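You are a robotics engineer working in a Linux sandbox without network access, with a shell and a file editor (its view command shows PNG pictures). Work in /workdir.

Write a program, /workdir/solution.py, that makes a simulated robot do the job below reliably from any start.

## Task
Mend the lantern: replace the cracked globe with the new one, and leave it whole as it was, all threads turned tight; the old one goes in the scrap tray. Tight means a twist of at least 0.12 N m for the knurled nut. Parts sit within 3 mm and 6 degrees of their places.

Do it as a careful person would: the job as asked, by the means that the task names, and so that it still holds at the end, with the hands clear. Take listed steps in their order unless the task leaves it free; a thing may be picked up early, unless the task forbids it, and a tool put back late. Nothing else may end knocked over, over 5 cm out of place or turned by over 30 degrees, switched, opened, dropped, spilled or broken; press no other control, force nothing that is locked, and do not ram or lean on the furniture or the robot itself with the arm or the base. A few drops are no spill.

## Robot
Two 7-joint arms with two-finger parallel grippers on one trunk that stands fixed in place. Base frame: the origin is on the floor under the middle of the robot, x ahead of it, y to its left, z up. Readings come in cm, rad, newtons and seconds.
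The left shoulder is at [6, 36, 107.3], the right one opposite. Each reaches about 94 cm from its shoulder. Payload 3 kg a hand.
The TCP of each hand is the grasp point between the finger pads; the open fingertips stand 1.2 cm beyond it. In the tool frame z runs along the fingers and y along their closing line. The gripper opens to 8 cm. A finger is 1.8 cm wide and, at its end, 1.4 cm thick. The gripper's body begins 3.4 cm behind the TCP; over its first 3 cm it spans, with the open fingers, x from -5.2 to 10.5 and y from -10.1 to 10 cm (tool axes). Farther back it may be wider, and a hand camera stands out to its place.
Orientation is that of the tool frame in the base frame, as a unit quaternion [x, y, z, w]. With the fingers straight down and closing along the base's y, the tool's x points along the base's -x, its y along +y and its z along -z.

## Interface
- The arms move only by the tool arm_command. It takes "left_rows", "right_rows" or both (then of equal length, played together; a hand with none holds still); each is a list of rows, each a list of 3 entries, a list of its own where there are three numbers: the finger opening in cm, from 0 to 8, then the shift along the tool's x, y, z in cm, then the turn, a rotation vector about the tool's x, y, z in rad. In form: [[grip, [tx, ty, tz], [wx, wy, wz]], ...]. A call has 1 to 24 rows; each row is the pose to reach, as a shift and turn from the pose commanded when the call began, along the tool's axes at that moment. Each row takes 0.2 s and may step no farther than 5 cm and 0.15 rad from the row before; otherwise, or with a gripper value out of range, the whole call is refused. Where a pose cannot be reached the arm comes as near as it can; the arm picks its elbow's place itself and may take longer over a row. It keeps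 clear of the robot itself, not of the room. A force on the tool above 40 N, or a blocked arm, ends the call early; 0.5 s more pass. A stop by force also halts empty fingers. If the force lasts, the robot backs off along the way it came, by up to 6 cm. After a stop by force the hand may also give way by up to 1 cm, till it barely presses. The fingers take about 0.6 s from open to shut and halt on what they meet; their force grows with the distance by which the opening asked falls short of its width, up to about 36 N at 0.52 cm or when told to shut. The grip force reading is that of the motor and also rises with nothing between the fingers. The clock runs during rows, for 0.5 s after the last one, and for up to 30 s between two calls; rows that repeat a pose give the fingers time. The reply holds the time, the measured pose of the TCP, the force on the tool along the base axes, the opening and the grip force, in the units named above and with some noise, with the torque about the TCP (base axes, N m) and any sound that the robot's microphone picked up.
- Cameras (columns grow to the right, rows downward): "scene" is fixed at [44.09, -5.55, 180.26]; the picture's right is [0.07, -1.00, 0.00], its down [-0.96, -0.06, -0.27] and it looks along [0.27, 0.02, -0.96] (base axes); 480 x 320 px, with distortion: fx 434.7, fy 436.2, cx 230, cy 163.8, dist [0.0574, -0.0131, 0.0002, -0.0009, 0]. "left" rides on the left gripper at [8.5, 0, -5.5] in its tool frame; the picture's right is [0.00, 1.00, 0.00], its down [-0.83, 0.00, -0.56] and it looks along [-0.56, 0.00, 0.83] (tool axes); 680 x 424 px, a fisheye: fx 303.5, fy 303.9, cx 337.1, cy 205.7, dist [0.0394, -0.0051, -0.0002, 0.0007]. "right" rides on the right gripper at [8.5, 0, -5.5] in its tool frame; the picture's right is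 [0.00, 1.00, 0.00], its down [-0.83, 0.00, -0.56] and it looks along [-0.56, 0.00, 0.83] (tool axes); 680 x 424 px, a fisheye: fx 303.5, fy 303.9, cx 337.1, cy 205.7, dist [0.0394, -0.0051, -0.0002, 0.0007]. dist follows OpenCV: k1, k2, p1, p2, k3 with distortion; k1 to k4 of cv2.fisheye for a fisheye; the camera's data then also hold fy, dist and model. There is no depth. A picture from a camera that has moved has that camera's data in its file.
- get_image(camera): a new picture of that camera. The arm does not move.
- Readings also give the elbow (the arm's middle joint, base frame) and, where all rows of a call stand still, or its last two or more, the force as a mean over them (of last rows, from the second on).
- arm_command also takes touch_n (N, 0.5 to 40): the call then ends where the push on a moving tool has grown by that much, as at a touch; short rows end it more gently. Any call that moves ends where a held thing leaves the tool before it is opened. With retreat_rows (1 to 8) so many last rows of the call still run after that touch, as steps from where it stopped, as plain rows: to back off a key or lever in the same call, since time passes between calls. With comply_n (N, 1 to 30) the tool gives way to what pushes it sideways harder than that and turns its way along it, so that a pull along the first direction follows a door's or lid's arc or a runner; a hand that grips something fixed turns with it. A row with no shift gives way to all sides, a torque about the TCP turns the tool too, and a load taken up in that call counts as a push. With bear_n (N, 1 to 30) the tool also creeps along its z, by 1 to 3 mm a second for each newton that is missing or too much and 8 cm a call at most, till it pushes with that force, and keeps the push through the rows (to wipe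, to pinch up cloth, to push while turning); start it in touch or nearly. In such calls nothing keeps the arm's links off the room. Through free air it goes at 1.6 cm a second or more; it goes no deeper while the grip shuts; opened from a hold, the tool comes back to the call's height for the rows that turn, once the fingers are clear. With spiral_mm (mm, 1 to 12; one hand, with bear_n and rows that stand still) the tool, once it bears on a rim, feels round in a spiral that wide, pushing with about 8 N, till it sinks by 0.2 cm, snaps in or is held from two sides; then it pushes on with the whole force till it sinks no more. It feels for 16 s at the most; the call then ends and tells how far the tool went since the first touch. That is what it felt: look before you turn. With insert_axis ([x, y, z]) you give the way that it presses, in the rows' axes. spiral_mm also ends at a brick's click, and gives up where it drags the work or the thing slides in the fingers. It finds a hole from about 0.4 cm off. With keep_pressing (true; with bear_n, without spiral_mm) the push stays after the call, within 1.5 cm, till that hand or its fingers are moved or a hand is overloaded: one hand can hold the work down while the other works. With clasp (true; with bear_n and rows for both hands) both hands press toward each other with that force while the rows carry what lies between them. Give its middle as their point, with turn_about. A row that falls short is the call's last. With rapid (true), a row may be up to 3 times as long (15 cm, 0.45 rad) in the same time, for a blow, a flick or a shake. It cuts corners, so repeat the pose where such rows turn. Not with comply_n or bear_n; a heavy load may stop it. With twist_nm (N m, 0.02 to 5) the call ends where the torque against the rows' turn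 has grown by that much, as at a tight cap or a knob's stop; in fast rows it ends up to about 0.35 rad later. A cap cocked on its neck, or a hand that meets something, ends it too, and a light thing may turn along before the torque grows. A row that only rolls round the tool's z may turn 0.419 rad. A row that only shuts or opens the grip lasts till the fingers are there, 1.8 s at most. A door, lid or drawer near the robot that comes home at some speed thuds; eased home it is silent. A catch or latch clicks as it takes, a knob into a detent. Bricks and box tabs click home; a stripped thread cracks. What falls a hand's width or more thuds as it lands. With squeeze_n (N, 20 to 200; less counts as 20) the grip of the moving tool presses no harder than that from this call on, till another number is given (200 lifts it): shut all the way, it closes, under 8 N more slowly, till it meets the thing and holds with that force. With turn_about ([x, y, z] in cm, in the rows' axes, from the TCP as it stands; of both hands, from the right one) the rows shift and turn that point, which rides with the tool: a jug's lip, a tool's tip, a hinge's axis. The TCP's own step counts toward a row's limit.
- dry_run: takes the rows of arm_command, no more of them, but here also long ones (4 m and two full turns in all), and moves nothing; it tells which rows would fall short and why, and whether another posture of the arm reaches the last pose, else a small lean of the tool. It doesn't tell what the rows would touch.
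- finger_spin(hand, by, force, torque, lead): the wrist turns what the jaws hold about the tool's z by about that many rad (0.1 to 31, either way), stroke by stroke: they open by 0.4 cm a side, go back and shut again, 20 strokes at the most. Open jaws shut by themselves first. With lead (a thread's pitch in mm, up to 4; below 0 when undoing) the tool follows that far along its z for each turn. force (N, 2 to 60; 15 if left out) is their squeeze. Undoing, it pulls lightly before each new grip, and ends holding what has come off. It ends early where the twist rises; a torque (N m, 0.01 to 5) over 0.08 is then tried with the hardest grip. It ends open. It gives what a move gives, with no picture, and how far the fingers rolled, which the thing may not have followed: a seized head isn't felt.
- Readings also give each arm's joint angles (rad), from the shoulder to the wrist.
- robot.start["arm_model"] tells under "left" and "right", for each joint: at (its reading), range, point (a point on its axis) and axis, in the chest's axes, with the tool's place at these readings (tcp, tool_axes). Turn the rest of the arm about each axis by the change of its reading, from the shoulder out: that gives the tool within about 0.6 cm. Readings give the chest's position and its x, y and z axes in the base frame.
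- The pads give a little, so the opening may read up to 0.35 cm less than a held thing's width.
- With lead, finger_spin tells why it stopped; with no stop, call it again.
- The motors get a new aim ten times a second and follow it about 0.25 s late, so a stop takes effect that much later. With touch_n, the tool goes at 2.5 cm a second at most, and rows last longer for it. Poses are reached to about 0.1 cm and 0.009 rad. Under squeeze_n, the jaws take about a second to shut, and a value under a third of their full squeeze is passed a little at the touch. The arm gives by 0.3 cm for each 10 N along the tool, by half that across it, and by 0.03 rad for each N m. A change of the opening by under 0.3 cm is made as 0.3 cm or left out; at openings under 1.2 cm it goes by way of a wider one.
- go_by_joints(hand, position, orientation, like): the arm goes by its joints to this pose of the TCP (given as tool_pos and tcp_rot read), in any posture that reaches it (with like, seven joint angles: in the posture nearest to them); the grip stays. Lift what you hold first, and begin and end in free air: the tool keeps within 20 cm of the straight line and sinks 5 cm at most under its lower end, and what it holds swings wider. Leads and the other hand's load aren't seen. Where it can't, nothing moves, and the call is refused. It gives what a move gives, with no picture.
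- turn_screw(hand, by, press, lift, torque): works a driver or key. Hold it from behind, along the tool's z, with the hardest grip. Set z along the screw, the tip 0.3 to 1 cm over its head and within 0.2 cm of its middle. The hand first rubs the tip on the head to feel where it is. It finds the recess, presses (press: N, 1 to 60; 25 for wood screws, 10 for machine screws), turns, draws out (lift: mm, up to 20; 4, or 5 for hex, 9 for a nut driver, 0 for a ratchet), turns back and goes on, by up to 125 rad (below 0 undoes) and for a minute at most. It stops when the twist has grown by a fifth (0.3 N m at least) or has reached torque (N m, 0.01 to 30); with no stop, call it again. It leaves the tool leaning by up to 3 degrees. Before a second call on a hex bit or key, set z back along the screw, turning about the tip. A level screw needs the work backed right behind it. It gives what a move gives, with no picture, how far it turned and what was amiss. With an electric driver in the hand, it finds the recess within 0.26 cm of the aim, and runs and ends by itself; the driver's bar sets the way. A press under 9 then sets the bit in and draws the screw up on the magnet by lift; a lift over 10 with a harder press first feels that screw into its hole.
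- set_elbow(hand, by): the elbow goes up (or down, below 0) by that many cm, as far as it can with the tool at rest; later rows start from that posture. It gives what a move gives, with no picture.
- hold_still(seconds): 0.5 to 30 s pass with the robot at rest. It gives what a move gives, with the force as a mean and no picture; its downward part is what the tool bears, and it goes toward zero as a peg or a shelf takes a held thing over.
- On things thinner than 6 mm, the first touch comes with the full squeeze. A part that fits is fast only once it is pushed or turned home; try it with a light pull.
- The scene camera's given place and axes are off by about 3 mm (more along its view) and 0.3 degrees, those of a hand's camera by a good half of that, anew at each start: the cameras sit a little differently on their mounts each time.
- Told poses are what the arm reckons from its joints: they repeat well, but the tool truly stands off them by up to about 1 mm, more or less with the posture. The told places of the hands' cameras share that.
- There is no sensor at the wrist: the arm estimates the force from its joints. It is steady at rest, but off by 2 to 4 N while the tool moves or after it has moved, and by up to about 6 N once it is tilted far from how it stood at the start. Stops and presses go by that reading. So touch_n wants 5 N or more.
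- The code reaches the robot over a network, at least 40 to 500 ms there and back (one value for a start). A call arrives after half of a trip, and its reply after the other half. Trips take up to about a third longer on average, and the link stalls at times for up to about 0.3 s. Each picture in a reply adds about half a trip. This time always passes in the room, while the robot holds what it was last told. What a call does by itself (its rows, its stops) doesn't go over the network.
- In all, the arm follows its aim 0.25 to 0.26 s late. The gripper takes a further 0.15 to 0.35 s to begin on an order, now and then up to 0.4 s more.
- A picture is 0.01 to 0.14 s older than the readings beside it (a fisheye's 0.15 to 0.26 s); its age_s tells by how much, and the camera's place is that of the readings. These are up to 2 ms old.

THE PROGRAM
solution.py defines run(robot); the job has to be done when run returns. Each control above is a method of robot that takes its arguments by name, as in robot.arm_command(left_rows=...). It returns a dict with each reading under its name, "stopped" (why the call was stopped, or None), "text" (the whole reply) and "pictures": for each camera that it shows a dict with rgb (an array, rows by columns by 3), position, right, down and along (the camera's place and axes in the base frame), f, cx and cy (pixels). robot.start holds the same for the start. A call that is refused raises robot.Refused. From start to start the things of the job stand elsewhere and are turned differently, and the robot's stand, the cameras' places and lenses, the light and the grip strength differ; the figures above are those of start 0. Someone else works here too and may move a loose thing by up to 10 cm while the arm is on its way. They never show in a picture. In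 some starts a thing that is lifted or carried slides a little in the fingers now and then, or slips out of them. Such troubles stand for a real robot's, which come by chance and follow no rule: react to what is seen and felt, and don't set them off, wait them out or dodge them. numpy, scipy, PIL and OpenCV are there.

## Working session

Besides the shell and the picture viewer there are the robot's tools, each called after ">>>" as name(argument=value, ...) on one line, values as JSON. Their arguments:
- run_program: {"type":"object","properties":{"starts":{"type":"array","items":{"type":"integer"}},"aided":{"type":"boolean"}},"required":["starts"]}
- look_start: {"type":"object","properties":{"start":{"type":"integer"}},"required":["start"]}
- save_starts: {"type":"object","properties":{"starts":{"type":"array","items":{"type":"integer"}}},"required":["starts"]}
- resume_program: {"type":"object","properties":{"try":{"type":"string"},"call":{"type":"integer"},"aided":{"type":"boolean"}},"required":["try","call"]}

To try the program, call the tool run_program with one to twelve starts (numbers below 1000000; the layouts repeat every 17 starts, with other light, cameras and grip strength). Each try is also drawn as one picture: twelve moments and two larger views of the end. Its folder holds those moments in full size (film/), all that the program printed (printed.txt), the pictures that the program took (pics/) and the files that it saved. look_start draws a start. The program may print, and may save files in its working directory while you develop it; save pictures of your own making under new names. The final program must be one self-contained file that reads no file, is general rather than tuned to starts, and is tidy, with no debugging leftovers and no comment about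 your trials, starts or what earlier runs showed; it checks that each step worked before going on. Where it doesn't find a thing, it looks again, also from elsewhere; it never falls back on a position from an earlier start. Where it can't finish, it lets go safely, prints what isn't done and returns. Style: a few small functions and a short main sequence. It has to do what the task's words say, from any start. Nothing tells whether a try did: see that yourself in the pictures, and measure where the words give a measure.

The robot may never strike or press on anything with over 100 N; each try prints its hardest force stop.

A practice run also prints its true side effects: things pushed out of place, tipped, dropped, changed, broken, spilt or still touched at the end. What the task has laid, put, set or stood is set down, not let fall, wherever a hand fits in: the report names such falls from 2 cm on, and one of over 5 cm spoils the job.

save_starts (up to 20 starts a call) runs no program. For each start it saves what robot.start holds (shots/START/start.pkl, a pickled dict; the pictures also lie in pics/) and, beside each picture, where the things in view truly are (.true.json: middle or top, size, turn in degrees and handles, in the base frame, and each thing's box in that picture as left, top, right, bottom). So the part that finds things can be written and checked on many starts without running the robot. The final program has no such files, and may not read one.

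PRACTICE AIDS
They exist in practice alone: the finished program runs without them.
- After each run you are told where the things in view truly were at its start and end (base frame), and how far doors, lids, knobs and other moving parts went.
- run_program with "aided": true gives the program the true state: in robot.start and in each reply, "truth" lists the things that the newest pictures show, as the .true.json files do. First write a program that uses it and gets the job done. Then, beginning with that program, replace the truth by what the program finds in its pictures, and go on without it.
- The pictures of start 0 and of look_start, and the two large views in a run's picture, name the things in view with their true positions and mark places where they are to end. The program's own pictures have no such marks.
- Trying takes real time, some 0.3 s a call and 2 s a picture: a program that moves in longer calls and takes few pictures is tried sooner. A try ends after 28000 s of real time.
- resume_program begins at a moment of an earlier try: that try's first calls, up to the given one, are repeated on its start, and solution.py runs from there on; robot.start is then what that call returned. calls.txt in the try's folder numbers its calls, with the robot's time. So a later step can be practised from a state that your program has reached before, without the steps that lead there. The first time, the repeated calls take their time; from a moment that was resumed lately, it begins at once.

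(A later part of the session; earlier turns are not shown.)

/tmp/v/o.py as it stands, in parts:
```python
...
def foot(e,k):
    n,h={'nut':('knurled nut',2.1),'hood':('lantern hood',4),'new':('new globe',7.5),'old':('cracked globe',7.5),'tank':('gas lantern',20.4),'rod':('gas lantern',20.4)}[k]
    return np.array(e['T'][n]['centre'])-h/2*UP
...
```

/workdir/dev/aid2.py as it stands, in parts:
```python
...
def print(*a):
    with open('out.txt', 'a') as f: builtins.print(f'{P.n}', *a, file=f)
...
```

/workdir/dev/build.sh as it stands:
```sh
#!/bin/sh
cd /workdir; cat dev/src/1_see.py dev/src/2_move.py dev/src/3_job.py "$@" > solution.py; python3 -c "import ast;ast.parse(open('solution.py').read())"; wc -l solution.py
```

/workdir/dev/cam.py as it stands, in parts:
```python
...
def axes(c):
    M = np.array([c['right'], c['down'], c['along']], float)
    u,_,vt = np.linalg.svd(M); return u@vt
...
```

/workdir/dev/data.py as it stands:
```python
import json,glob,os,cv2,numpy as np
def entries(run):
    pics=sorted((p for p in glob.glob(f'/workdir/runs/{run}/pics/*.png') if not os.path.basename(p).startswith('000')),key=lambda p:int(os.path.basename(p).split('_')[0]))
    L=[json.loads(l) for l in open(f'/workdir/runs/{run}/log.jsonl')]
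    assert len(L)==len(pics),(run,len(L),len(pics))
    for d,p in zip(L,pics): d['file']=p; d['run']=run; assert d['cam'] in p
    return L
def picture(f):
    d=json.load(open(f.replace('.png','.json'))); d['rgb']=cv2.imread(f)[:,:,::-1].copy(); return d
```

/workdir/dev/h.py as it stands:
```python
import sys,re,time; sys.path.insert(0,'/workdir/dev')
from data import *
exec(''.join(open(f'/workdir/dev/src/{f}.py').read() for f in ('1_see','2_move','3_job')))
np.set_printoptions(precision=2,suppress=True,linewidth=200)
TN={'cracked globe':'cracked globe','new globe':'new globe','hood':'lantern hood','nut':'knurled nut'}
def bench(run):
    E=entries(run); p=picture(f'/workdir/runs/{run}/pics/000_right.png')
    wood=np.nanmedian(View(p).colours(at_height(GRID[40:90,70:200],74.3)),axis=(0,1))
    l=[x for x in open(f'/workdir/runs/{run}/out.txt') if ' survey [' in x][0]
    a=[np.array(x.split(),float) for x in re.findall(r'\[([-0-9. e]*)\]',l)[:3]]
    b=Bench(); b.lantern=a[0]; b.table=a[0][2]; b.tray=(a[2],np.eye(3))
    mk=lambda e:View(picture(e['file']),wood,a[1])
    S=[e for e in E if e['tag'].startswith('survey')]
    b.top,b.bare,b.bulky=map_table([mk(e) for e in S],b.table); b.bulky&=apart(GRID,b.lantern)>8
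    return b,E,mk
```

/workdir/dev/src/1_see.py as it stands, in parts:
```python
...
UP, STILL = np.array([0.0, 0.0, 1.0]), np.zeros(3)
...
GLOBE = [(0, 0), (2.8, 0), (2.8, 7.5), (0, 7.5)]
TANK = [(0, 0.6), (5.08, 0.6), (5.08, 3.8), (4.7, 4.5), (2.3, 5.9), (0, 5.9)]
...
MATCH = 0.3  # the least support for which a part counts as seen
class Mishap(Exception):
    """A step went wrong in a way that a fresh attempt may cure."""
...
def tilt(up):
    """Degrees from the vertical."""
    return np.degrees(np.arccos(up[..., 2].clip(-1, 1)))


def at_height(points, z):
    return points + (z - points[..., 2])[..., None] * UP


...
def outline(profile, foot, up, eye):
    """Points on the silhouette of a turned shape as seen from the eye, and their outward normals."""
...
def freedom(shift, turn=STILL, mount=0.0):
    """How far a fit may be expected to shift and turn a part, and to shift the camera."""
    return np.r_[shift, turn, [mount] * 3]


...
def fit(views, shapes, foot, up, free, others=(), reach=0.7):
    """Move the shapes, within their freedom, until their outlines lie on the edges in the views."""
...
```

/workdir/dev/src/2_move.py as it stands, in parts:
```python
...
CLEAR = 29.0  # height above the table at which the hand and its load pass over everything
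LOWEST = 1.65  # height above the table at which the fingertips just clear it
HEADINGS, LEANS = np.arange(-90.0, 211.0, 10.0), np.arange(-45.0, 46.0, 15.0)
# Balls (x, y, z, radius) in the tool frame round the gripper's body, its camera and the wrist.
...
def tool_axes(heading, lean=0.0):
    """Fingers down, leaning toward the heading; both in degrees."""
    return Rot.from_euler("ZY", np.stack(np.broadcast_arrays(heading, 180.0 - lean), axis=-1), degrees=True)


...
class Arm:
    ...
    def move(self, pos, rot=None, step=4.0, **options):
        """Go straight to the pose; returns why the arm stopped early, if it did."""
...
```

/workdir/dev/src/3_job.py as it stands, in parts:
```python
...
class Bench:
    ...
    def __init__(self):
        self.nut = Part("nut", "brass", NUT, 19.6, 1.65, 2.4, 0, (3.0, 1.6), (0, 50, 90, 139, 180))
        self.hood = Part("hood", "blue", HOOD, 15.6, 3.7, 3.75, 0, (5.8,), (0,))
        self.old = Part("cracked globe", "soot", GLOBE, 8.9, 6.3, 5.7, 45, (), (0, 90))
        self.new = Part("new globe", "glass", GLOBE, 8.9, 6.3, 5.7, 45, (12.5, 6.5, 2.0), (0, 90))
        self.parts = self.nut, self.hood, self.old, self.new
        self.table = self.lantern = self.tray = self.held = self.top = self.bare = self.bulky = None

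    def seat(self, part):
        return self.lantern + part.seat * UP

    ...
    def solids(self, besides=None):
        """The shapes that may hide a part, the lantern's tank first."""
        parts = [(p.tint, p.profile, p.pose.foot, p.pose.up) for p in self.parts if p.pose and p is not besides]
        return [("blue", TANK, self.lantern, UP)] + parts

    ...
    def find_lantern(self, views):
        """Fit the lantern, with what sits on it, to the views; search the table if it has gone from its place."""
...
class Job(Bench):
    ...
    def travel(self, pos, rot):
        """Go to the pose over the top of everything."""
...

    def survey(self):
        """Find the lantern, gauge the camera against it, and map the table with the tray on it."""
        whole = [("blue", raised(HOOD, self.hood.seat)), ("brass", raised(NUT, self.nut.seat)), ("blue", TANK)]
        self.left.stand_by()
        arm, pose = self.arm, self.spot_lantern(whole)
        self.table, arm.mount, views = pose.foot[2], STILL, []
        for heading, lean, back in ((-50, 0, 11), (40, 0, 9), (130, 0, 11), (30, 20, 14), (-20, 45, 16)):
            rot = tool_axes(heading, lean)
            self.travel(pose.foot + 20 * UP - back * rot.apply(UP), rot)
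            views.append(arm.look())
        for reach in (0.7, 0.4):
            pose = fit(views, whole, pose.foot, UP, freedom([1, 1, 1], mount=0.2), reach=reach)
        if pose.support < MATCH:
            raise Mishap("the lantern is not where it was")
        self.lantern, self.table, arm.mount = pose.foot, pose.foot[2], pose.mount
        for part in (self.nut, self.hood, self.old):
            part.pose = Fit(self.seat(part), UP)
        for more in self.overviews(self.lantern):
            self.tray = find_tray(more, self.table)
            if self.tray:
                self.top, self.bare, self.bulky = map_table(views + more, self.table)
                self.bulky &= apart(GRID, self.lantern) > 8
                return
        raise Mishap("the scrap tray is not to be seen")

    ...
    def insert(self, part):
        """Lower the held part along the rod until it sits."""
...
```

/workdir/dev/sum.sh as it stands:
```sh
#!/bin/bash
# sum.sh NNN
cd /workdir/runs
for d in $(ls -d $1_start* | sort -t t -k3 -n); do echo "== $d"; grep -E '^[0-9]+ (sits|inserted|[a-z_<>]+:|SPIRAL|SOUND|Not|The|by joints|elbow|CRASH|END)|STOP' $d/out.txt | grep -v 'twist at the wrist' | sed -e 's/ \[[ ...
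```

```bash
cd /workdir/runs; grep -h 'sits new globe' 02[3-9]*/out.txt 030*/out.txt | sed -E 's/.*(True|False) (\[[^]]*\]).* tilt ([0-9.]*) sup ([0-9.]*).*/\4 \1 \2 \3/' | sort | head -12; echo; for n in 'track new' 'track cracked' 'track hood' 'track nut' 'in_hand.*new' 'in_hand.*cracked' 'in_hand.*hood' 'in_hand.*nut' 'resting new' 'sits hood' 'sits nut'; do echo -n "$n: "; grep -hE "$n" 02[67]*/out.txt 030*/out.txt | sed -E 's/.*sup ([0-9.]*).*/\1/' | sort | head -6 | tr '\n' ' '; echo; done
```

```text
0.31 True [-0.26 -0.1   0.16] 1.2
0.32 True [-0.15 -0.11  0.3 ] 0.9
0.42 True [ 0.11 -0.06  0.25] 0.2
0.43 True [ 0.1  -0.05  0.23] 0.0
0.43 True [ 0.11 -0.01  0.28] 0.3
0.43 True [-0.    0.13  0.14] 0.3
0.44 True [ 0.08 -0.02  0.32] 0.1
0.44 True [ 0.11 -0.04  0.25] 0.3
0.44 True [ 0.15 -0.02  0.34] 0.3
0.45 True [ 0.05 -0.14  0.26] 0.0
0.45 True [ 0.06 -0.02  0.26] 0.4
0.45 True [ 0.07 -0.07  0.25] 0.1

track new: 0.38 0.45 0.46 0.48 0.49 0.50 
track cracked: 0.39 0.41 0.41 0.41 0.42 0.42 
track hood: 0.55 0.65 0.68 0.68 0.68 0.68 
track nut: 0.48 0.49 0.49 0.50 0.50 0.51 
in_hand.*new: 0.45 0.45 0.51 0.54 0.55 0.55 
in_hand.*cracked: 0.56 0.58 0.59 0.60 0.60 0.61 
in_hand.*hood: 0.60 0.60 0.61 0.62 0.62 0.62 
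in_hand.*nut: 0.48 0.49 0.50 0.56 0.58 0.60 
resting new: 0.03 0.09 0.14 0.20 0.22 0.23 
sits hood: 0.73 0.78 0.78 0.78 0.78 0.79 
sits nut: 0.73 0.73 0.75 0.76 0.76 0.77 
```

```bash
cd /workdir/dev; cat > /tmp/g.py <<'EOF'
import sys; sys.path.insert(0,'/workdir/dev')
from h import *
ims=[]
for run in ('030_start47','030_start67'):
    b,E,mk=bench(run)
    S=[e for e in E if e['tag']=='install/sits_right/side_views'][:2]
    row=[]
    for e in S:
        v=mk(e); c=np.array(e['T']['new globe']['centre'])
        pts,_=outline(GLOBE,c-3.75*UP,UP,v.eye)
        x,y,z=((pts-v.eye)@v.axes.T).T; a=np.hypot(x,y); an=np.arctan2(a,z); s=an*np.polyval([*v.lens['dist'][::-1],1],an**2)/a
        px=np.c_[v.lens['f']*x*s+v.lens['cx'],v.lens['fy']*y*s+v.lens['cy']]
        m=px.mean(0).astype(int); im=v.lens['rgb'][max(m[1]-90,0):,max(m[0]-90,0):][:180,:180]; o=np.maximum(m-90,0)
        im=cv2.resize(im,None,fx=2,fy=2)
        for p in ((px-o)*2).astype(int): cv2.circle(im,tuple(map(int,p)),1,(255,0,0),-1)
        row.append(cv2.resize(im,(360,360)))
    ims+=row
cv2.imwrite('/tmp/g.png',np.hstack(ims)[:,:,::-1])
EOF
python3 /tmp/g.py
```

```text
(no output)
```

View /tmp/g.png

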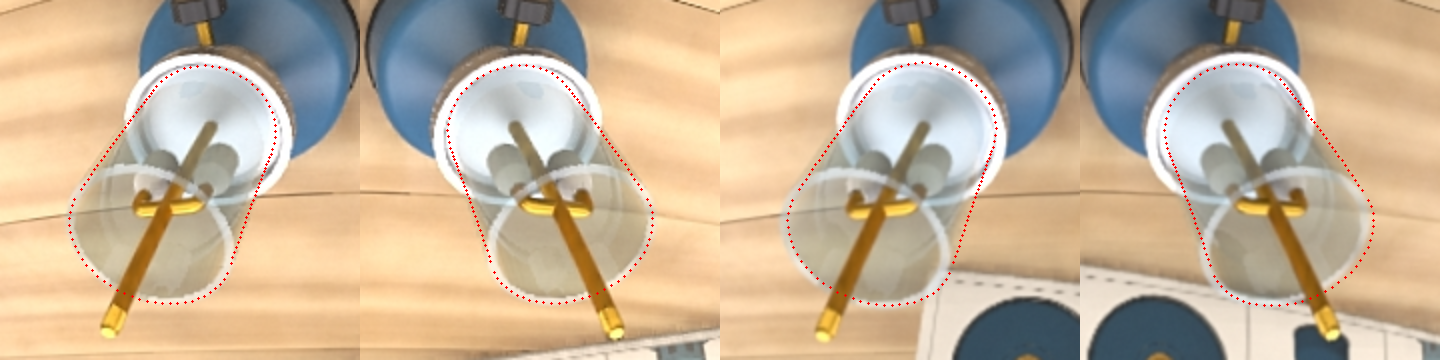

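```bash
cd /workdir/dev; python3 - <<'EOF'
def edit(p,*pairs):
    s=open(p).read()
    for a,b in pairs:
        assert s.count(a)==1,(s.count(a),a)
        s=s.replace(a,b)
    open(p,'w').write(s)
edit('src/1_see.py',('ROD = [','GALLERY = [(0, 8.0), (3.5, 8.0), (3.5, 9.5), (0, 9.5)]\nROD = ['))
edit('src/2_move.py',('LOWEST = 1.65  # height above the table at which the fingertips just clear it\n',
 'TIPS = 1.2  # how far the fingertips stand beyond the grasp point\nLOWEST = 1.6  # height above the table at which those of a leaning hand just clear it\n'))
edit('src/3_job.py',
('''        """The shapes that may hide a part, the lantern's tank first."""
''','''        """The shapes that may hide a part, the lantern's tank first; its pale gallery looks like glass."""
'''),
('return [("blue", TANK, self.lantern, UP)] + parts','return [("blue", TANK, self.lantern, UP), ("glass", GALLERY, self.lantern, UP)] + parts'),
('NUT, 19.6, 1.65,','NUT, 19.6, 1.55,'),('HOOD, 15.6, 3.7,','HOOD, 15.6, 3.6,'),
('"soot", GLOBE, 8.9, 6.3,','"soot", GLOBE, 8.9, 6.2,'),('"glass", GLOBE, 8.9, 6.3,','"glass", GLOBE, 8.9, 6.2,'),
('''    def survey(self):
''','''    def feel_height(self, foot):
        """Touch the top of the lantern, which tells the height of its foot better than the camera does."""
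        arm, over = self.arm, (self.nut.seat + self.nut.height + TIPS) * UP
        arm.opening = 0.0
        self.travel(foot + over + 2.5 * UP, tool_axes(0))
        touched = arm.move(foot + over - UP, step=0.15, touch_n=5)
        if not touched or arm.pos[2] > (foot + over)[2] + 1:
            raise Mishap("the lantern is not where it was")
        return at_height(foot, (arm.pos - over)[2])

    def survey(self):
'''),
('''        self.table, arm.mount, views = pose.foot[2], STILL, []
''','''        self.table, arm.mount, arm.opening, views = pose.foot[2], STILL, 8.0, []
'''),
('''        for reach in (0.7, 0.4):
            pose = fit(views, whole, pose.foot, UP, freedom([1, 1, 1], mount=0.2), reach=reach)
        if pose.support < MATCH:
            raise Mishap("the lantern is not where it was")
        self.lantern, self.table, arm.mount = pose.foot, pose.foot[2], pose.mount
''','''        pose = fit(views, whole, pose.foot, UP, freedom([1, 1, 1], mount=0.2))
        if pose.support < MATCH:
            raise Mishap("the lantern is not where it was")
        pose = fit(views, whole, self.feel_height(pose.foot), UP, freedom([1, 1, 0], mount=0.2))
        self.lantern, self.table, arm.mount, arm.opening = pose.foot, pose.foot[2], pose.mount, 8.0
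'''))
EOF
cat > /tmp/g2.py <<'EOF'
import sys; sys.path.insert(0,'/workdir/dev')
from h import *
import glob
from multiprocessing import Pool
runs=[r.split('/')[-1] for r in sorted(glob.glob('/workdir/runs/027_start*')+glob.glob('/workdir/runs/030_start*'))]
def one(run):
    b,E,mk=bench(run)
    S=[e for e in E if e['tag']=='install/sits_right/side_views'][:2]
    V=[mk(e) for e in S]; b.find_lantern(V); p=b.new
    free=freedom([0.3, 0.3, 0.5], [0.03, 0.03, 0]); out=[]
    for sol in (b.solids(p)[:1],b.solids(p)):
        pose=fit(V,p.shapes,b.seat(p),UP,free,sol); out.append(np.r_[pose.support,pose.foot-b.seat(p),tilt(pose.up)])
    S=[e for e in E if e['tag']=='scrap/take/in_hand' or e['tag']=='install/insert/side_views'][:3]
    out.append(np.array([fit([mk(e)],p.shapes,b.seat(p),UP,free,b.solids(p)).support for e in S]))
    S=[e for e in E if e['tag'].startswith('survey')][:5]; V=[mk(e) for e in S]
    return out
if __name__=='__main__':
    with Pool(4) as p:
        for r,x in zip(runs,p.map(one,runs)): print(r[4:],*x)
EOF
python3 /tmp/g2.py
```

```text
start34 [ 0.45  0.06 -0.02  0.26  0.36] [ 0.56  0.09 -0.03  0.26  0.2 ] [0.03 0.05 0.13]
start35 [ 0.43 -0.    0.12  0.15  0.32] [ 0.5  -0.01  0.12  0.14  0.26] [0.03 0.05 0.24]
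start36 [ 0.46  0.04 -0.    0.2   0.17] [ 0.58  0.03 -0.01  0.2   0.05] [0.02 0.07 0.11]
start37 [ 0.45  0.1  -0.06  0.15  0.11] [ 0.56  0.09 -0.04  0.15  0.01] [0.04 0.05 0.03]
start38 [ 0.46  0.01 -0.11  0.18  0.1 ] [ 0.57  0.02 -0.1   0.18  0.13] [0.04 0.06 0.1 ]
start39 [ 0.47  0.   -0.09  0.22  0.23] [ 0.58  0.04 -0.11  0.22  0.18] [0.03 0.04 0.08]
start40 [ 0.44  0.15 -0.01  0.34  0.31] [ 0.56  0.11 -0.02  0.33  0.08] [0.06 0.03 0.04]
start41 [ 0.45  0.06 -0.11  0.27  0.13] [ 0.55  0.06 -0.11  0.27  0.09] [0.04 0.04 0.06]
start42 [ 0.42  0.11 -0.06  0.25  0.17] [ 0.52  0.11 -0.04  0.25  0.03] [0.04 0.06 0.08]
start43 [ 0.45  0.11 -0.04  0.24  0.27] [ 0.55  0.09 -0.04  0.24  0.12] [0.03 0.05 0.14]
start44 [ 0.45  0.07 -0.07  0.25  0.11] [ 0.53  0.07 -0.06  0.25  0.13] [0.04 0.05 0.08]
start45 [ 0.46  0.03 -0.08  0.16  0.06] [ 0.58  0.04 -0.07  0.16  0.13] [0.04 0.03 0.04]
start46 [ 0.44  0.08 -0.02  0.33  0.06] [ 0.55  0.07 -0.02  0.33  0.06] [0.03 0.04 0.11]
start47 [ 0.31 -0.27 -0.1   0.16  1.24] [ 0.51 -0.01 -0.05  0.12  0.07] [0.07 0.09 0.05]
start48 [ 0.43  0.1  -0.05  0.23  0.04] [ 0.51  0.11 -0.03  0.22  0.08] [0.03 0.04 0.1 ]
start49 [ 0.46  0.12 -0.08  0.18  0.26] [ 0.58  0.12 -0.07  0.17  0.18] [0.04 0.04 0.11]
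start67 [ 0.32 -0.16 -0.1   0.31  0.93] [ 0.51  0.09 -0.11  0.32  0.13] [0.03 0.08 0.08]
```

```bash
cd /workdir/dev; sed -i 's/"glass", GLOBE, 8.9, 6.2,/"glass", GLOBE, 9.0, 6.2,/' src/3_job.py; ./build.sh dev/aid2.py
```

```text
1086 solution.py
```

>>> run_program(starts=[46,48,67,63,64,65,66,84], aided=true)

```text
start 46: the program ran to its end; ended at 630 s after 290 calls; force stops 0; side effects: none; picture: runs/032_start46/film.png
truly, at the start (base frame, cm): new globe middle [88.7, -13.3, 77.7], turned -105.0 degrees; lantern hood middle [78.0, -24.0, 91.6], turned -90.0 degrees; knurled nut middle [78.0, -24.0, 94.7], turned -90.0 degrees; cracked globe middle [78.0, -24.0, 86.6], turned -90.0 degrees; scrap tray top [78.0, 12.0, 74.4], turned -90.0 degrees; gas lantern valve knob middle [73.4, -24.0, 81.2], turned to 0.0 degrees (shut 0.0, open 180.0); gas lantern middle [78.0, -24.0, 84.2], turned -90.0 degrees
truly, at the end (base frame, cm): new globe middle [78.0, -24.1, 86.6], turned -94.0 degrees; lantern hood middle [78.1, -24.1, 91.6], turned -96.0 degrees; knurled nut middle [78.1, -24.0, 94.7], turned -93.0 degrees; cracked globe middle [78.0, 12.2, 78.1], turned -47.0 degrees; scrap tray top [78.0, 12.0, 74.4], turned -90.0 degrees
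truly, parts that move: gas lantern valve knob turns from 0 (shut) to 180 (open) degrees: 0 at the start, 0 to 0 on the way, 0 at the end

start 48: the program ran to its end; ended at 380 s after 231 calls; force stops 0; side effects: lantern nut on the floor; picture: runs/032_start48/film.png
truly, at the start (base frame, cm): new globe middle [74.0, -6.8, 77.7], turned -44.0 degrees; lantern hood middle [73.0, -19.0, 91.6], turned -90.0 degrees; knurled nut middle [73.0, -19.0, 94.7], turned -90.0 degrees; cracked globe middle [73.0, -19.0, 86.6], turned -90.0 degrees; scrap tray top [73.0, 17.0, 74.4], turned -90.0 degrees; gas lantern valve knob middle [68.4, -19.0, 81.2], turned to 0.0 degrees (shut 0.0, open 180.0); gas lantern middle [73.0, -19.0, 84.2], turned -90.0 degrees
truly, at the end (base frame, cm): new globe middle [74.0, -6.8, 77.7], turned -44.0 degrees; lantern hood middle [73.3, -19.1, 91.6], turned -87.0 degrees; knurled nut middle [39.2, -43.3, 1.3], turned 50.0 degrees; cracked globe middle [73.2, -19.1, 86.6], turned -85.0 degrees; scrap tray top [73.0, 17.0, 74.4], turned -90.0 degrees
truly, parts that move: gas lantern valve knob turns from 0 (shut) to 180 (open) degrees: 0 at the start, 0 to 0 on the way, 0 at the end

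start 67: the program ran to its end; ended at 661 s after 301 calls; force stops 0; side effects: none; picture: runs/032_start67/film.png
truly, at the start (base frame, cm): new globe middle [78.9, -4.8, 77.7], turned 86.0 degrees; lantern hood middle [78.0, -19.0, 91.6], turned -90.0 degrees; knurled nut middle [78.0, -19.0, 94.7], turned -90.0 degrees; cracked globe middle [78.0, -19.0, 86.6], turned -90.0 degrees; scrap tray top [78.0, 17.0, 74.4], turned -90.0 degrees; gas lantern valve knob middle [73.4, -19.0, 81.2], turned to 0.0 degrees (shut 0.0, open 180.0); scrap tray middle [78.0, 17.0, 75.7], turned -90.0 degrees; gas lantern middle [78.0, -19.0, 84.2], turned -90.0 degrees
truly, at the end (base frame, cm): new globe middle [78.0, -18.7, 86.6], turned 82.0 degrees; lantern hood middle [78.1, -18.8, 91.6], turned -102.0 degrees; knurled nut middle [78.1, -18.8, 94.7], turned -153.0 degrees; cracked globe middle [78.1, 17.1, 78.1], turned -60.0 degrees; scrap tray top [78.0, 17.0, 74.4], turned -90.0 degrees
truly, parts that move: gas lantern valve knob turns from 0 (shut) to 180 (open) degrees: 0 at the start, 0 to 0 on the way, 0 at the end

start 63: the program ran to its end; ended at 771 s after 360 calls; force stops 0; side effects: none; picture: runs/032_start63/film.png
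truly, at the start (base frame, cm): new globe middle [88.7, -13.3, 77.7], turned -105.0 degrees; lantern hood middle [78.0, -24.0, 91.6], turned -90.0 degrees; knurled nut middle [78.0, -24.0, 94.7], turned -90.0 degrees; cracked globe middle [78.0, -24.0, 86.6], turned -90.0 degrees; scrap tray top [78.0, 12.0, 74.4], turned -90.0 degrees; scrap tray middle [78.0, 12.0, 75.7], turned -90.0 degrees
truly, at the end (base frame, cm): new globe middle [78.1, -24.0, 86.6], turned -92.0 degrees; lantern hood middle [78.1, -24.0, 91.6], turned 31.0 degrees; knurled nut middle [78.0, -24.0, 94.7], turned -10.0 degrees; cracked globe middle [78.3, 12.0, 78.1], turned 88.0 degrees; scrap tray top [78.0, 12.0, 74.4], turned -90.0 degrees
truly, parts that move: gas lantern valve knob turns from 0 (shut) to 180 (open) degrees: 0 at the start, 0 to 0 on the way, 0 at the end

start 64: the program ran to its end; ended at 697 s after 293 calls; force stops 0; side effects: none; picture: runs/032_start64/film.png
truly, at the start (base frame, cm): new globe middle [75.7, -15.0, 77.7], turned -120.0 degrees; lantern hood middle [73.0, -29.0, 91.6], turned -90.0 degrees; knurled nut middle [73.0, -29.0, 94.7], turned -90.0 degrees; cracked globe middle [73.0, -29.0, 86.6], turned -90.0 degrees; scrap tray top [73.0, 7.0, 74.4], turned -90.0 degrees; scrap tray middle [73.0, 7.0, 75.7], turned -90.0 degrees
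truly, at the end (base frame, cm): new globe middle [73.0, -29.2, 86.6], turned -118.0 degrees; lantern hood middle [73.1, -29.1, 91.6], turned -81.0 degrees; knurled nut middle [73.1, -29.2, 94.7], turned -97.0 degrees; cracked globe middle [73.3, 7.0, 78.1], turned -61.0 degrees; scrap tray top [73.0, 7.0, 74.4], turned -90.0 degrees; gas lantern valve knob middle [68.5, -29.0, 81.2], turned to 0.0 degrees (shut 0.0, open 180.0)
truly, parts that move: gas lantern valve knob turns from 0 (shut) to 180 (open) degrees: 0 at the start, 0 to 0 on the way, 0 at the end

start 65: the program ran to its end; ended at 996 s after 395 calls; force stops 0; side effects: none; picture: runs/032_start65/film.png
truly, at the start (base frame, cm): new globe middle [74.0, -6.8, 77.7], turned -44.0 degrees; lantern hood middle [73.0, -19.0, 91.6], turned -90.0 degrees; knurled nut middle [73.0, -19.0, 94.7], turned -90.0 degrees; cracked globe middle [73.0, -19.0, 86.6], turned -90.0 degrees; scrap tray top [73.0, 17.0, 74.4], turned -90.0 degrees; scrap tray middle [73.0, 17.0, 75.7], turned -90.0 degrees; gas lantern valve knob middle [68.4, -19.0, 81.2], turned to 0.0 degrees (shut 0.0, open 180.0)
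truly, at the end (base frame, cm): new globe middle [73.1, -19.2, 86.6], turned -24.0 degrees; lantern hood middle [73.2, -19.2, 91.6], turned -72.0 degrees; knurled nut middle [73.2, -19.1, 94.7], turned -107.0 degrees; cracked globe middle [73.2, 16.9, 78.1], turned -48.0 degrees; scrap tray top [73.0, 17.0, 74.4], turned -90.0 degrees
truly, parts that move: gas lantern valve knob turns from 0 (shut) to 180 (open) degrees: 0 at the start, 0 to 0 on the way, 0 at the end

start 66: the program ran to its end; ended at 833 s after 375 calls; force stops 0; side effects: none; picture: runs/032_start66/film.png
truly, at the start (base frame, cm): new globe middle [77.2, 1.0, 77.7], turned 114.0 degrees; lantern hood middle [73.0, -19.0, 91.6], turned -90.0 degrees; knurled nut middle [73.0, -19.0, 94.7], turned -90.0 degrees; cracked globe middle [73.0, -19.0, 86.6], turned -90.0 degrees; scrap tray top [73.0, 17.0, 74.4], turned -90.0 degrees; gas lantern valve knob middle [68.4, -19.0, 81.2], turned to 0.0 degrees (shut 0.0, open 180.0)
truly, at the end (base frame, cm): new globe middle [73.2, -19.2, 86.6], turned -177.0 degrees; lantern hood middle [73.3, -19.3, 91.6], turned -65.0 degrees; knurled nut middle [73.3, -19.2, 94.7], turned -94.0 degrees; cracked globe middle [72.7, 16.9, 78.1], turned -45.0 degrees; scrap tray top [73.0, 17.0, 74.4], turned -90.0 degrees
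truly, parts that move: gas lantern valve knob turns from 0 (shut) to 180 (open) degrees: 0 at the start, 0 to 0 on the way, 0 at the end

start 84: the program ran to its end; ended at 650 s after 291 calls; force stops 0; side effects: none; picture: runs/032_start84/film.png
truly, at the start (base frame, cm): new globe middle [78.9, -4.8, 77.7], turned 86.0 degrees; lantern hood middle [78.0, -19.0, 91.6], turned -90.0 degrees; knurled nut middle [78.0, -19.0, 94.7], turned -90.0 degrees; cracked globe middle [78.0, -19.0, 86.6], turned -90.0 degrees; scrap tray top [78.0, 17.0, 74.4], turned -90.0 degrees
truly, at the end (base frame, cm): new globe middle [78.1, -19.3, 86.6], turned 86.0 degrees; lantern hood middle [78.2, -19.2, 91.6], turned -89.0 degrees; knurled nut middle [78.1, -19.2, 94.7], turned -90.0 degrees; cracked globe middle [78.1, 17.1, 78.1], turned -59.0 degrees; scrap tray top [78.0, 17.0, 74.4], turned -90.0 degrees
truly, parts that move: gas lantern valve knob turns from 0 (shut) to 180 (open) degrees: 0 at the start, 0 to 0 on the way, 0 at the end
```

```bash
cd /workdir; dev/sum.sh 032 130 40; grep -h ' survey \[' runs/032*/out.txt | cut -c1-60
```

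```text
== 032_start46
202 inserted new globe [ 0.02  0.02 -0.05]
209 sits new globe True [ 0.05 -0.14  0.09] tilt 0.1 sup 0.55 err [ 0.06 -0.14  0.26]
231 inserted hood [-0.01  0.05  0.01]
238 sits hood True [-0.05  0.02 -0.02] tilt 0.1 sup 0.77 err [ 0.02 -0.09 -0.01]
262 inserted nut [-0.05  0.03  0.69]
277 sits nut True [-0.1  -0.    0.27] tilt 0.1 sup 0.65 err [ 0.03 -0.1   0.24]
290 The lantern is mended.
290 END 630.3 cpu 31 
== 032_start48
124 STOP park/take/rise/move stopped in row 3 (right hand): the held thing left the tool; the commanded pose is now the measured o
124 SOUND park/take/rise/move ['heard: thud']
124 park: the nut slipped out of the fingers
125 SOUND let_go/grip ['heard: thud, thud']
140 park: the nut is not to be seen
154 park: the nut is not to be seen
169 park: the nut is not to be seen
184 park: the nut is not to be seen
199 park: the nut is not to be seen
214 park: the nut is not to be seen
228 park: the nut is not to be seen
231 Not done: take the nut off; take the hood off; put the cracked globe in the scrap tray; put the new globe in; put the hood bac
231 END 379.5 cpu 40 
== 032_start63
121 STOP park/take/go/move stopped in row 4 (right hand): the held thing left the tool; the commanded pose is now the measured one
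121 park: the nut slipped out of the fingers
242 inserted new globe [-0.02  0.1   0.04]
249 sits new globe True [-0.01 -0.09  0.22] tilt 0.1 sup 0.53 err [-0.2   0.15  0.39]
260 STOP install/fetch/take/rise/move stopped in row 11 (right hand): the held thing left the tool; the commanded pose is now the 
260 SOUND install/fetch/take/rise/move ['heard: thud']
260 install: the hood slipped out of the fingers
301 inserted hood [0.02 0.06 0.1 ]
308 sits hood True [-0.07  0.11  0.05] tilt 0.4 sup 0.89 err [-0.06 -0.01  0.07]
332 inserted nut [ 0.04 -0.08  0.74]
347 sits nut True [-0.04  0.09  0.15] tilt 0.3 sup 0.75 err [-0.09  0.08  0.12]
360 The lantern is mended.
360 END 771.4 cpu 37 
== 032_start64
204 inserted new globe [-0.03  0.03 -0.04]
211 sits new globe True [ 0.04 -0.06  0.08] tilt 0.1 sup 0.53 err [-0.09 -0.02  0.33]
234 inserted hood [0.03 0.04 0.02]
241 sits hood True [ 0.01  0.08 -0.11] tilt 0.6 sup 0.93 err [-0.1   0.01 -0.01]
265 inserted nut [-0.06 -0.09  0.62]
280 sits nut True [-0.04  0.02  0.14] tilt 0.3 sup 0.75 err [-0.19  0.05  0.19]
293 The lantern is mended.
293 END 696.9 cpu 31 
== 032_start65
125 park: the nut is not to be seen in the fingers
126 STOP park/put/travel/swing/move stopped in row 1 (right hand): the held thing left the tool; the commanded pose is now the mea
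126 SOUND park/put/travel/swing/move ['heard: thud']
126 park: the nut slipped out of the fingers
139 elbow off park/locate/close_views 13 [-0.82  0.92  0.87  1.66 -0.52  0.95 -1.57]
143 elbow off park/locate/close_views 13 [-0.64  1.12  0.95  1.29 -0.77  1.41 -2.63]
215 inserted new globe [ 0.07  0.01 -0.05]
222 sits new globe True [ 0.02 -0.04  0.16] tilt 0.1 sup 0.52 err [-0.12  0.07  0.37]
233 STOP install/fetch/take/rise/move stopped in row 4 (right hand): the held thing left the tool; the commanded pose is now the m
233 install: the hood slipped out of the fingers
276 inserted hood [ 0.02  0.02 -0.02]
283 sits hood True [ 0.04  0.   -0.03] tilt 0.5 sup 0.90 err [0.01 0.03 0.04]
367 inserted nut [0.01 0.   0.69]
382 sits nut True [-0.02  0.03  0.03] tilt 0.2 sup 0.82 err [-0.02 -0.01  0.05]
395 The lantern is mended.
395 END 996.3 cpu 55 
== 032_start66
188 STOP install/fetch/take/rise/move stopped in row 6 (right hand): the held thing left the tool; the commanded pose is now the m
188 install: the new globe slipped out of the fingers
211 elbow off install/fetch/take/grasp 11 [ 0.17  1.02  0.72  1.36 -1.59  1.18 -1.18]
236 inserted new globe [0.05 0.   0.  ]
243 sits new globe True [-0.01 -0.08  0.01] tilt 0.1 sup 0.52 err [0.1  0.13 0.23]
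245 elbow off install/fetch/take/grasp 11 [-0.77  0.79  0.57  1.61 -0.51  0.9  -0.01]
254 STOP install/fetch/take/rise/move stopped in row 12 (right hand): the held thing left the tool; the commanded pose is now the 
254 SOUND install/fetch/take/rise/move ['heard: thud']
254 install: the hood slipped out of the fingers
275 elbow off install/fetch/take/grasp 10 [-0.77  0.84  0.53  1.49 -0.48  0.94 -0.1 ]
296 elbow off install/fetch/take/grasp 10 [-0.77  0.81  0.52  1.55 -0.47  0.92 -0.09]
316 inserted hood [0.1  0.04 0.04]
323 sits hood True [ 0.03  0.07 -0.05] tilt 0.5 sup 0.85 err [-0.02  0.04  0.02]
347 inserted nut [-0.04 -0.    0.69]
362 sits nut True [0.01 0.   0.14] tilt 0.2 sup 0.71 err [-0.05  0.05  0.16]
375 The lantern is mended.
375 END 832.8 cpu 49 
== 032_start67
212 inserted new globe [ 0.03  0.02 -0.07]
219 sits new globe True [ 0.08 -0.01  0.04] tilt 0.1 sup 0.48 err [ 0.06 -0.1   0.33]
242 inserted hood [ 0.01 -0.03  0.  ]
249 sits hood True [-0.1   0.1  -0.15] tilt 0.4 sup 0.76 err [ 0.07 -0.03 -0.01]
273 inserted nut [-0.05 -0.    0.66]
288 sits nut True [-0.15  0.02 -0.06] tilt 0.2 sup 0.85 err [ 0.14 -0.04  0.02]
301 The lantern is mended.
301 END 661.1 cpu 31 
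== 032_start84
202 inserted new globe [-0.03 -0.04 -0.03]
209 sits new globe True [ 0.   -0.03  0.01] tilt 0.2 sup 0.50 err [ 0.04 -0.04  0.26]
232 STOP install/insert stopped in row 6 (right hand): it sank and bears again, or is held from two sides; the commanded pose is n
232 SPIRAL [ 78.04 -19.05  95.15] [78.14, -19.04, 93.37]
232 inserted hood [ 0.12 -0.01  0.05]
239 sits hood True [ 0.01  0.06 -0.05] tilt 0.4 sup 0.86 err [ 0.05 -0.01  0.06]
263 inserted nut [-0.07  0.03  0.66]
278 sits nut True [ 0.02 -0.01 -0.01] tilt 0.2 sup 0.83 err [0.12 0.02 0.05]
291 The lantern is mended.
291 END 649.5 cpu 32 
19 survey [ 78.16 -24.13  74.03] [-0.07  0.18 -0.02] [78.   
19 survey [ 73.07 -19.09  74.06] [ 0.04  0.14 -0.43] [73.   
19 survey [ 77.97 -23.94  74.02] [ 0.06  0.27 -0.46] [78.   
19 survey [ 72.97 -29.03  74.11] [ 0.24 -0.08 -0.22] [73.   
19 survey [ 73.03 -18.97  74.07] [0.27 0.1  0.22] [73.   17.
19 survey [ 73.04 -18.91  74.08] [-0.11  0.05 -0.5 ] [72.5  
19 survey [ 78.04 -19.08  74.15] [-0.08 -0.07 -0.08] [78.   
19 survey [ 78.02 -19.    74.11] [ 0.09  0.26 -0.04] [78.   
```

```bash
cd /workdir/runs; python3 - <<'EOF'
import glob,re,numpy as np
for f in sorted(glob.glob('02[3467]_start*/out.txt')+glob.glob('03[02]_start*/out.txt')):
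    out=[];last=None
    for l in open(f):
        m=re.match(r'(\d+) in_hand (\w+) (.*?) \[.*tilt ([\d.]+) sup.*\[([-\d. ]+)\]$',l.strip())
        if m:
            z=float(m[5].split()[2]); k=m[3]
            if m[2]=='take' or last is None or last[0]!=k or abs(z-last[1])>0.25: out.append(f'{k[:4]}{"" if m[2]=="take" else "~"}{z:.1f}')
            last=(k,z)
        if 'slipped' in l: out.append('OUT('+l.split('the ')[1][:4]+')')
    print(f[:-8].replace('_start',' '),' '.join(out))
EOF
sed -n '/^12[0-9] /p' 032_start65/out.txt | cut -c1-200
```

```text
023 12 
023 9 
024 0 nut1.6 nut1.7 hood3.7 hood3.6 hood3.7 hood3.7 hood3.6 hood3.6 new 4.6 new 4.6 new 4.6
024 11 nut1.5 nut1.9 nut1.7 hood3.7 hood3.7 hood3.6 hood3.7 hood3.7 hood3.6 new 4.7 new 4.7 new 4.7 new 3.4 new 4.7
024 6 nut1.5 nut1.8 nut1.8 nut1.8 hood3.6 hood3.6 hood3.6 hood3.5 OUT({par) OUT(hood)
024 8 nut1.5 nut1.6 nut0.1 nut1.3 nut~1.0 nut1.6 nut-0.4 hood3.6 new 4.5 new 4.5 new 3.3 new 4.5 new 4.6
026 0 nut1.6 nut1.7 nut1.8 new 4.6 new 4.7 new 4.7 new 4.7
026 11 nut1.5 nut1.9 nut1.4 nut1.6 new 4.6 new 4.8 new 4.7 new 4.6
026 12 nut1.6 OUT(nut ) nut0.7
026 8 nut1.5 nut1.7 nut-0.6 nut1.5 nut-0.6 nut1.5 nut1.6 nut1.6 nut1.7 nut1.7 nut1.4 new 4.6 new 4.7 new 4.5 new 1.9 new 4.6
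027 34 nut1.4 hood3.7 crac4.8 new 4.6 hood3.7 nut1.6
027 35 nut1.7 nut~1.9 hood3.7 crac4.8 new 4.6 hood3.5 nut1.9
027 36 nut1.6 hood3.7 crac4.8 new 4.7 hood3.6 nut1.7
027 37 nut1.6 hood3.7 crac4.8 new 5.3 new 4.7 hood3.6 nut1.8
027 38 nut1.6 hood3.5 crac4.8 new 4.7 hood3.6 nut1.7
027 39 nut1.6 hood3.6 crac4.8 new 4.6 hood3.6 nut1.7
027 40 nut1.6 hood3.6 crac4.8 new 4.7 hood3.6 nut1.7
027 41 nut1.7 hood3.6 OUT(crac) crac4.9 new 4.5 OUT(hood) hood3.6 nut1.6
027 42 nut1.5 hood3.6 crac4.8 new 4.6 hood3.7 nut1.7
027 43 nut1.5 hood3.7 crac4.9 new 4.6 hood3.6 nut1.7
027 44 nut1.5 hood3.7 crac4.8 new 4.7 hood3.7 nut1.7
027 45 nut1.6 hood3.7 crac4.8 new 4.7 hood3.6 nut1.7
030 46 nut1.6 hood3.8 OUT(hood) crac4.8 new 4.6 hood3.8 hood~4.3 nut1.7 nut~2.1
030 47 nut1.5 hood3.6 hood~3.9 crac4.9 new 4.6 OUT(hood) hood3.6 nut1.7
030 48 nut1.7 hood3.7 crac4.9 new 4.5 hood3.7 nut1.7
030 49 nut1.5 hood3.6 crac5.0 new 4.6 hood3.6 nut1.7
030 67 nut1.6 hood3.7 OUT(hood) crac4.7 new 4.7 OUT(hood) hood3.7 hood~4.2 OUT(nut )
032 46 nut1.5 hood3.6 crac4.8 new 4.5 hood3.6 nut1.6
032 48 OUT(nut )
032 63 OUT(nut ) nut1.5 hood3.6 crac4.8 new 4.4 OUT(hood) hood3.6 nut1.6
032 64 nut1.5 hood3.6 crac4.7 new 4.6 hood3.5 nut1.6
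032 65 OUT(nut ) hood3.5 crac4.8 new 4.6 OUT(hood) hood3.4 nut0.5 nut0.9 nut1.5
032 66 nut1.6 hood3.5 crac4.9 OUT(new ) new 4.7 OUT(hood) hood4.7 hood3.5 nut1.6
032 67 nut1.5 hood3.6 crac4.8 new 4.5 hood3.6 nut1.7
032 84 nut1.5 hood3.6 crac4.8 new 4.6 hood3.6 nut1.6
122 free True -5.09 rel 0.38 [-0.14  0.01  0.37] L [73.2, -19.1, 84.2] -88.0 0 N [73.0, -19.0, 95.7] 98.0 0
125 park: the nut is not to be seen in the fingers
125 choose put [ 72.02 -40.07  75.7 ] (10, 0)
126 STOP park/put/travel/swing/move stopped in row 1 (right hand): the held thing left the tool; the commanded pose is now the measured one
126 SOUND park/put/travel/swing/move ['heard: thud']
126 park: the nut slipped out of the fingers
128 let_go [248] nut
```

View /workdir/runs/032_start48/film.png

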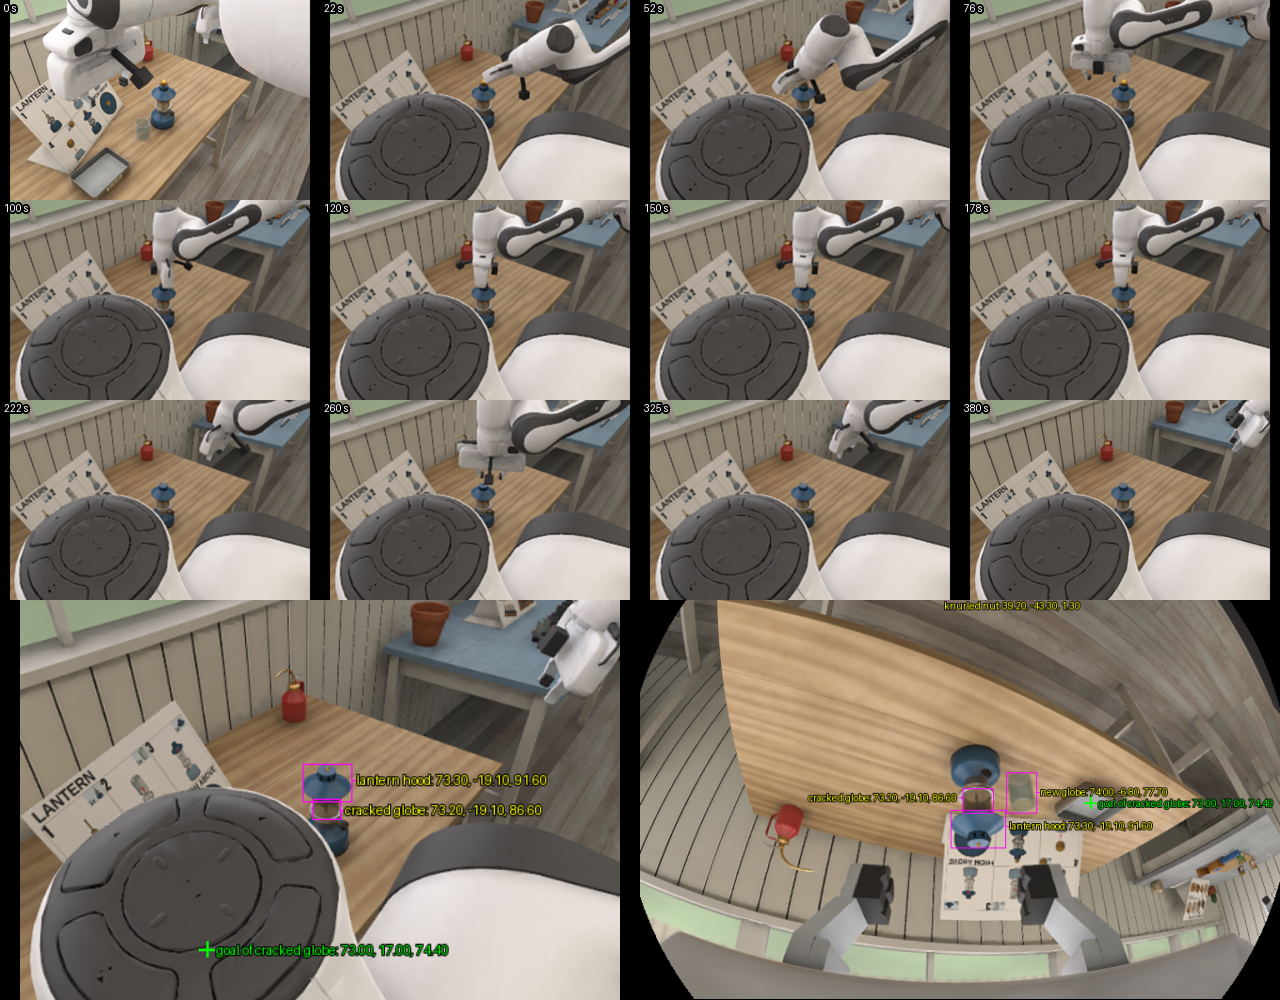

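```bash
cd /workdir/dev; sed -i 's/NUT, 19.6, 1.55,/NUT, 19.6, 1.4,/; s/HOOD, 15.6, 3.6,/HOOD, 15.6, 3.5,/' src/3_job.py; ./build.sh; awk 'length>120{print FILENAME": "FNR": "length}' src/*.py; python3 - <<'EOF'
import ast,re
s=open('/workdir/solution.py').read(); t=ast.parse(s)
names={n.name for n in ast.walk(t) if isinstance(n,(ast.FunctionDef,ast.ClassDef))}|{n.id for n in ast.walk(t) if isinstance(n,ast.Name) and n.id.isupper()}|{a.asname or a.name for n in ast.walk(t) if isinstance(n,(ast.Import,ast.ImportFrom)) for a in n.names}
print([n for n in names if len(re.findall(r'\b'+n+r'\b',s))<2])
EOF
mkdir -p /tmp/v; cp -r src /tmp/v/src_033
```

```text
1001 solution.py
['__post_init__']
```

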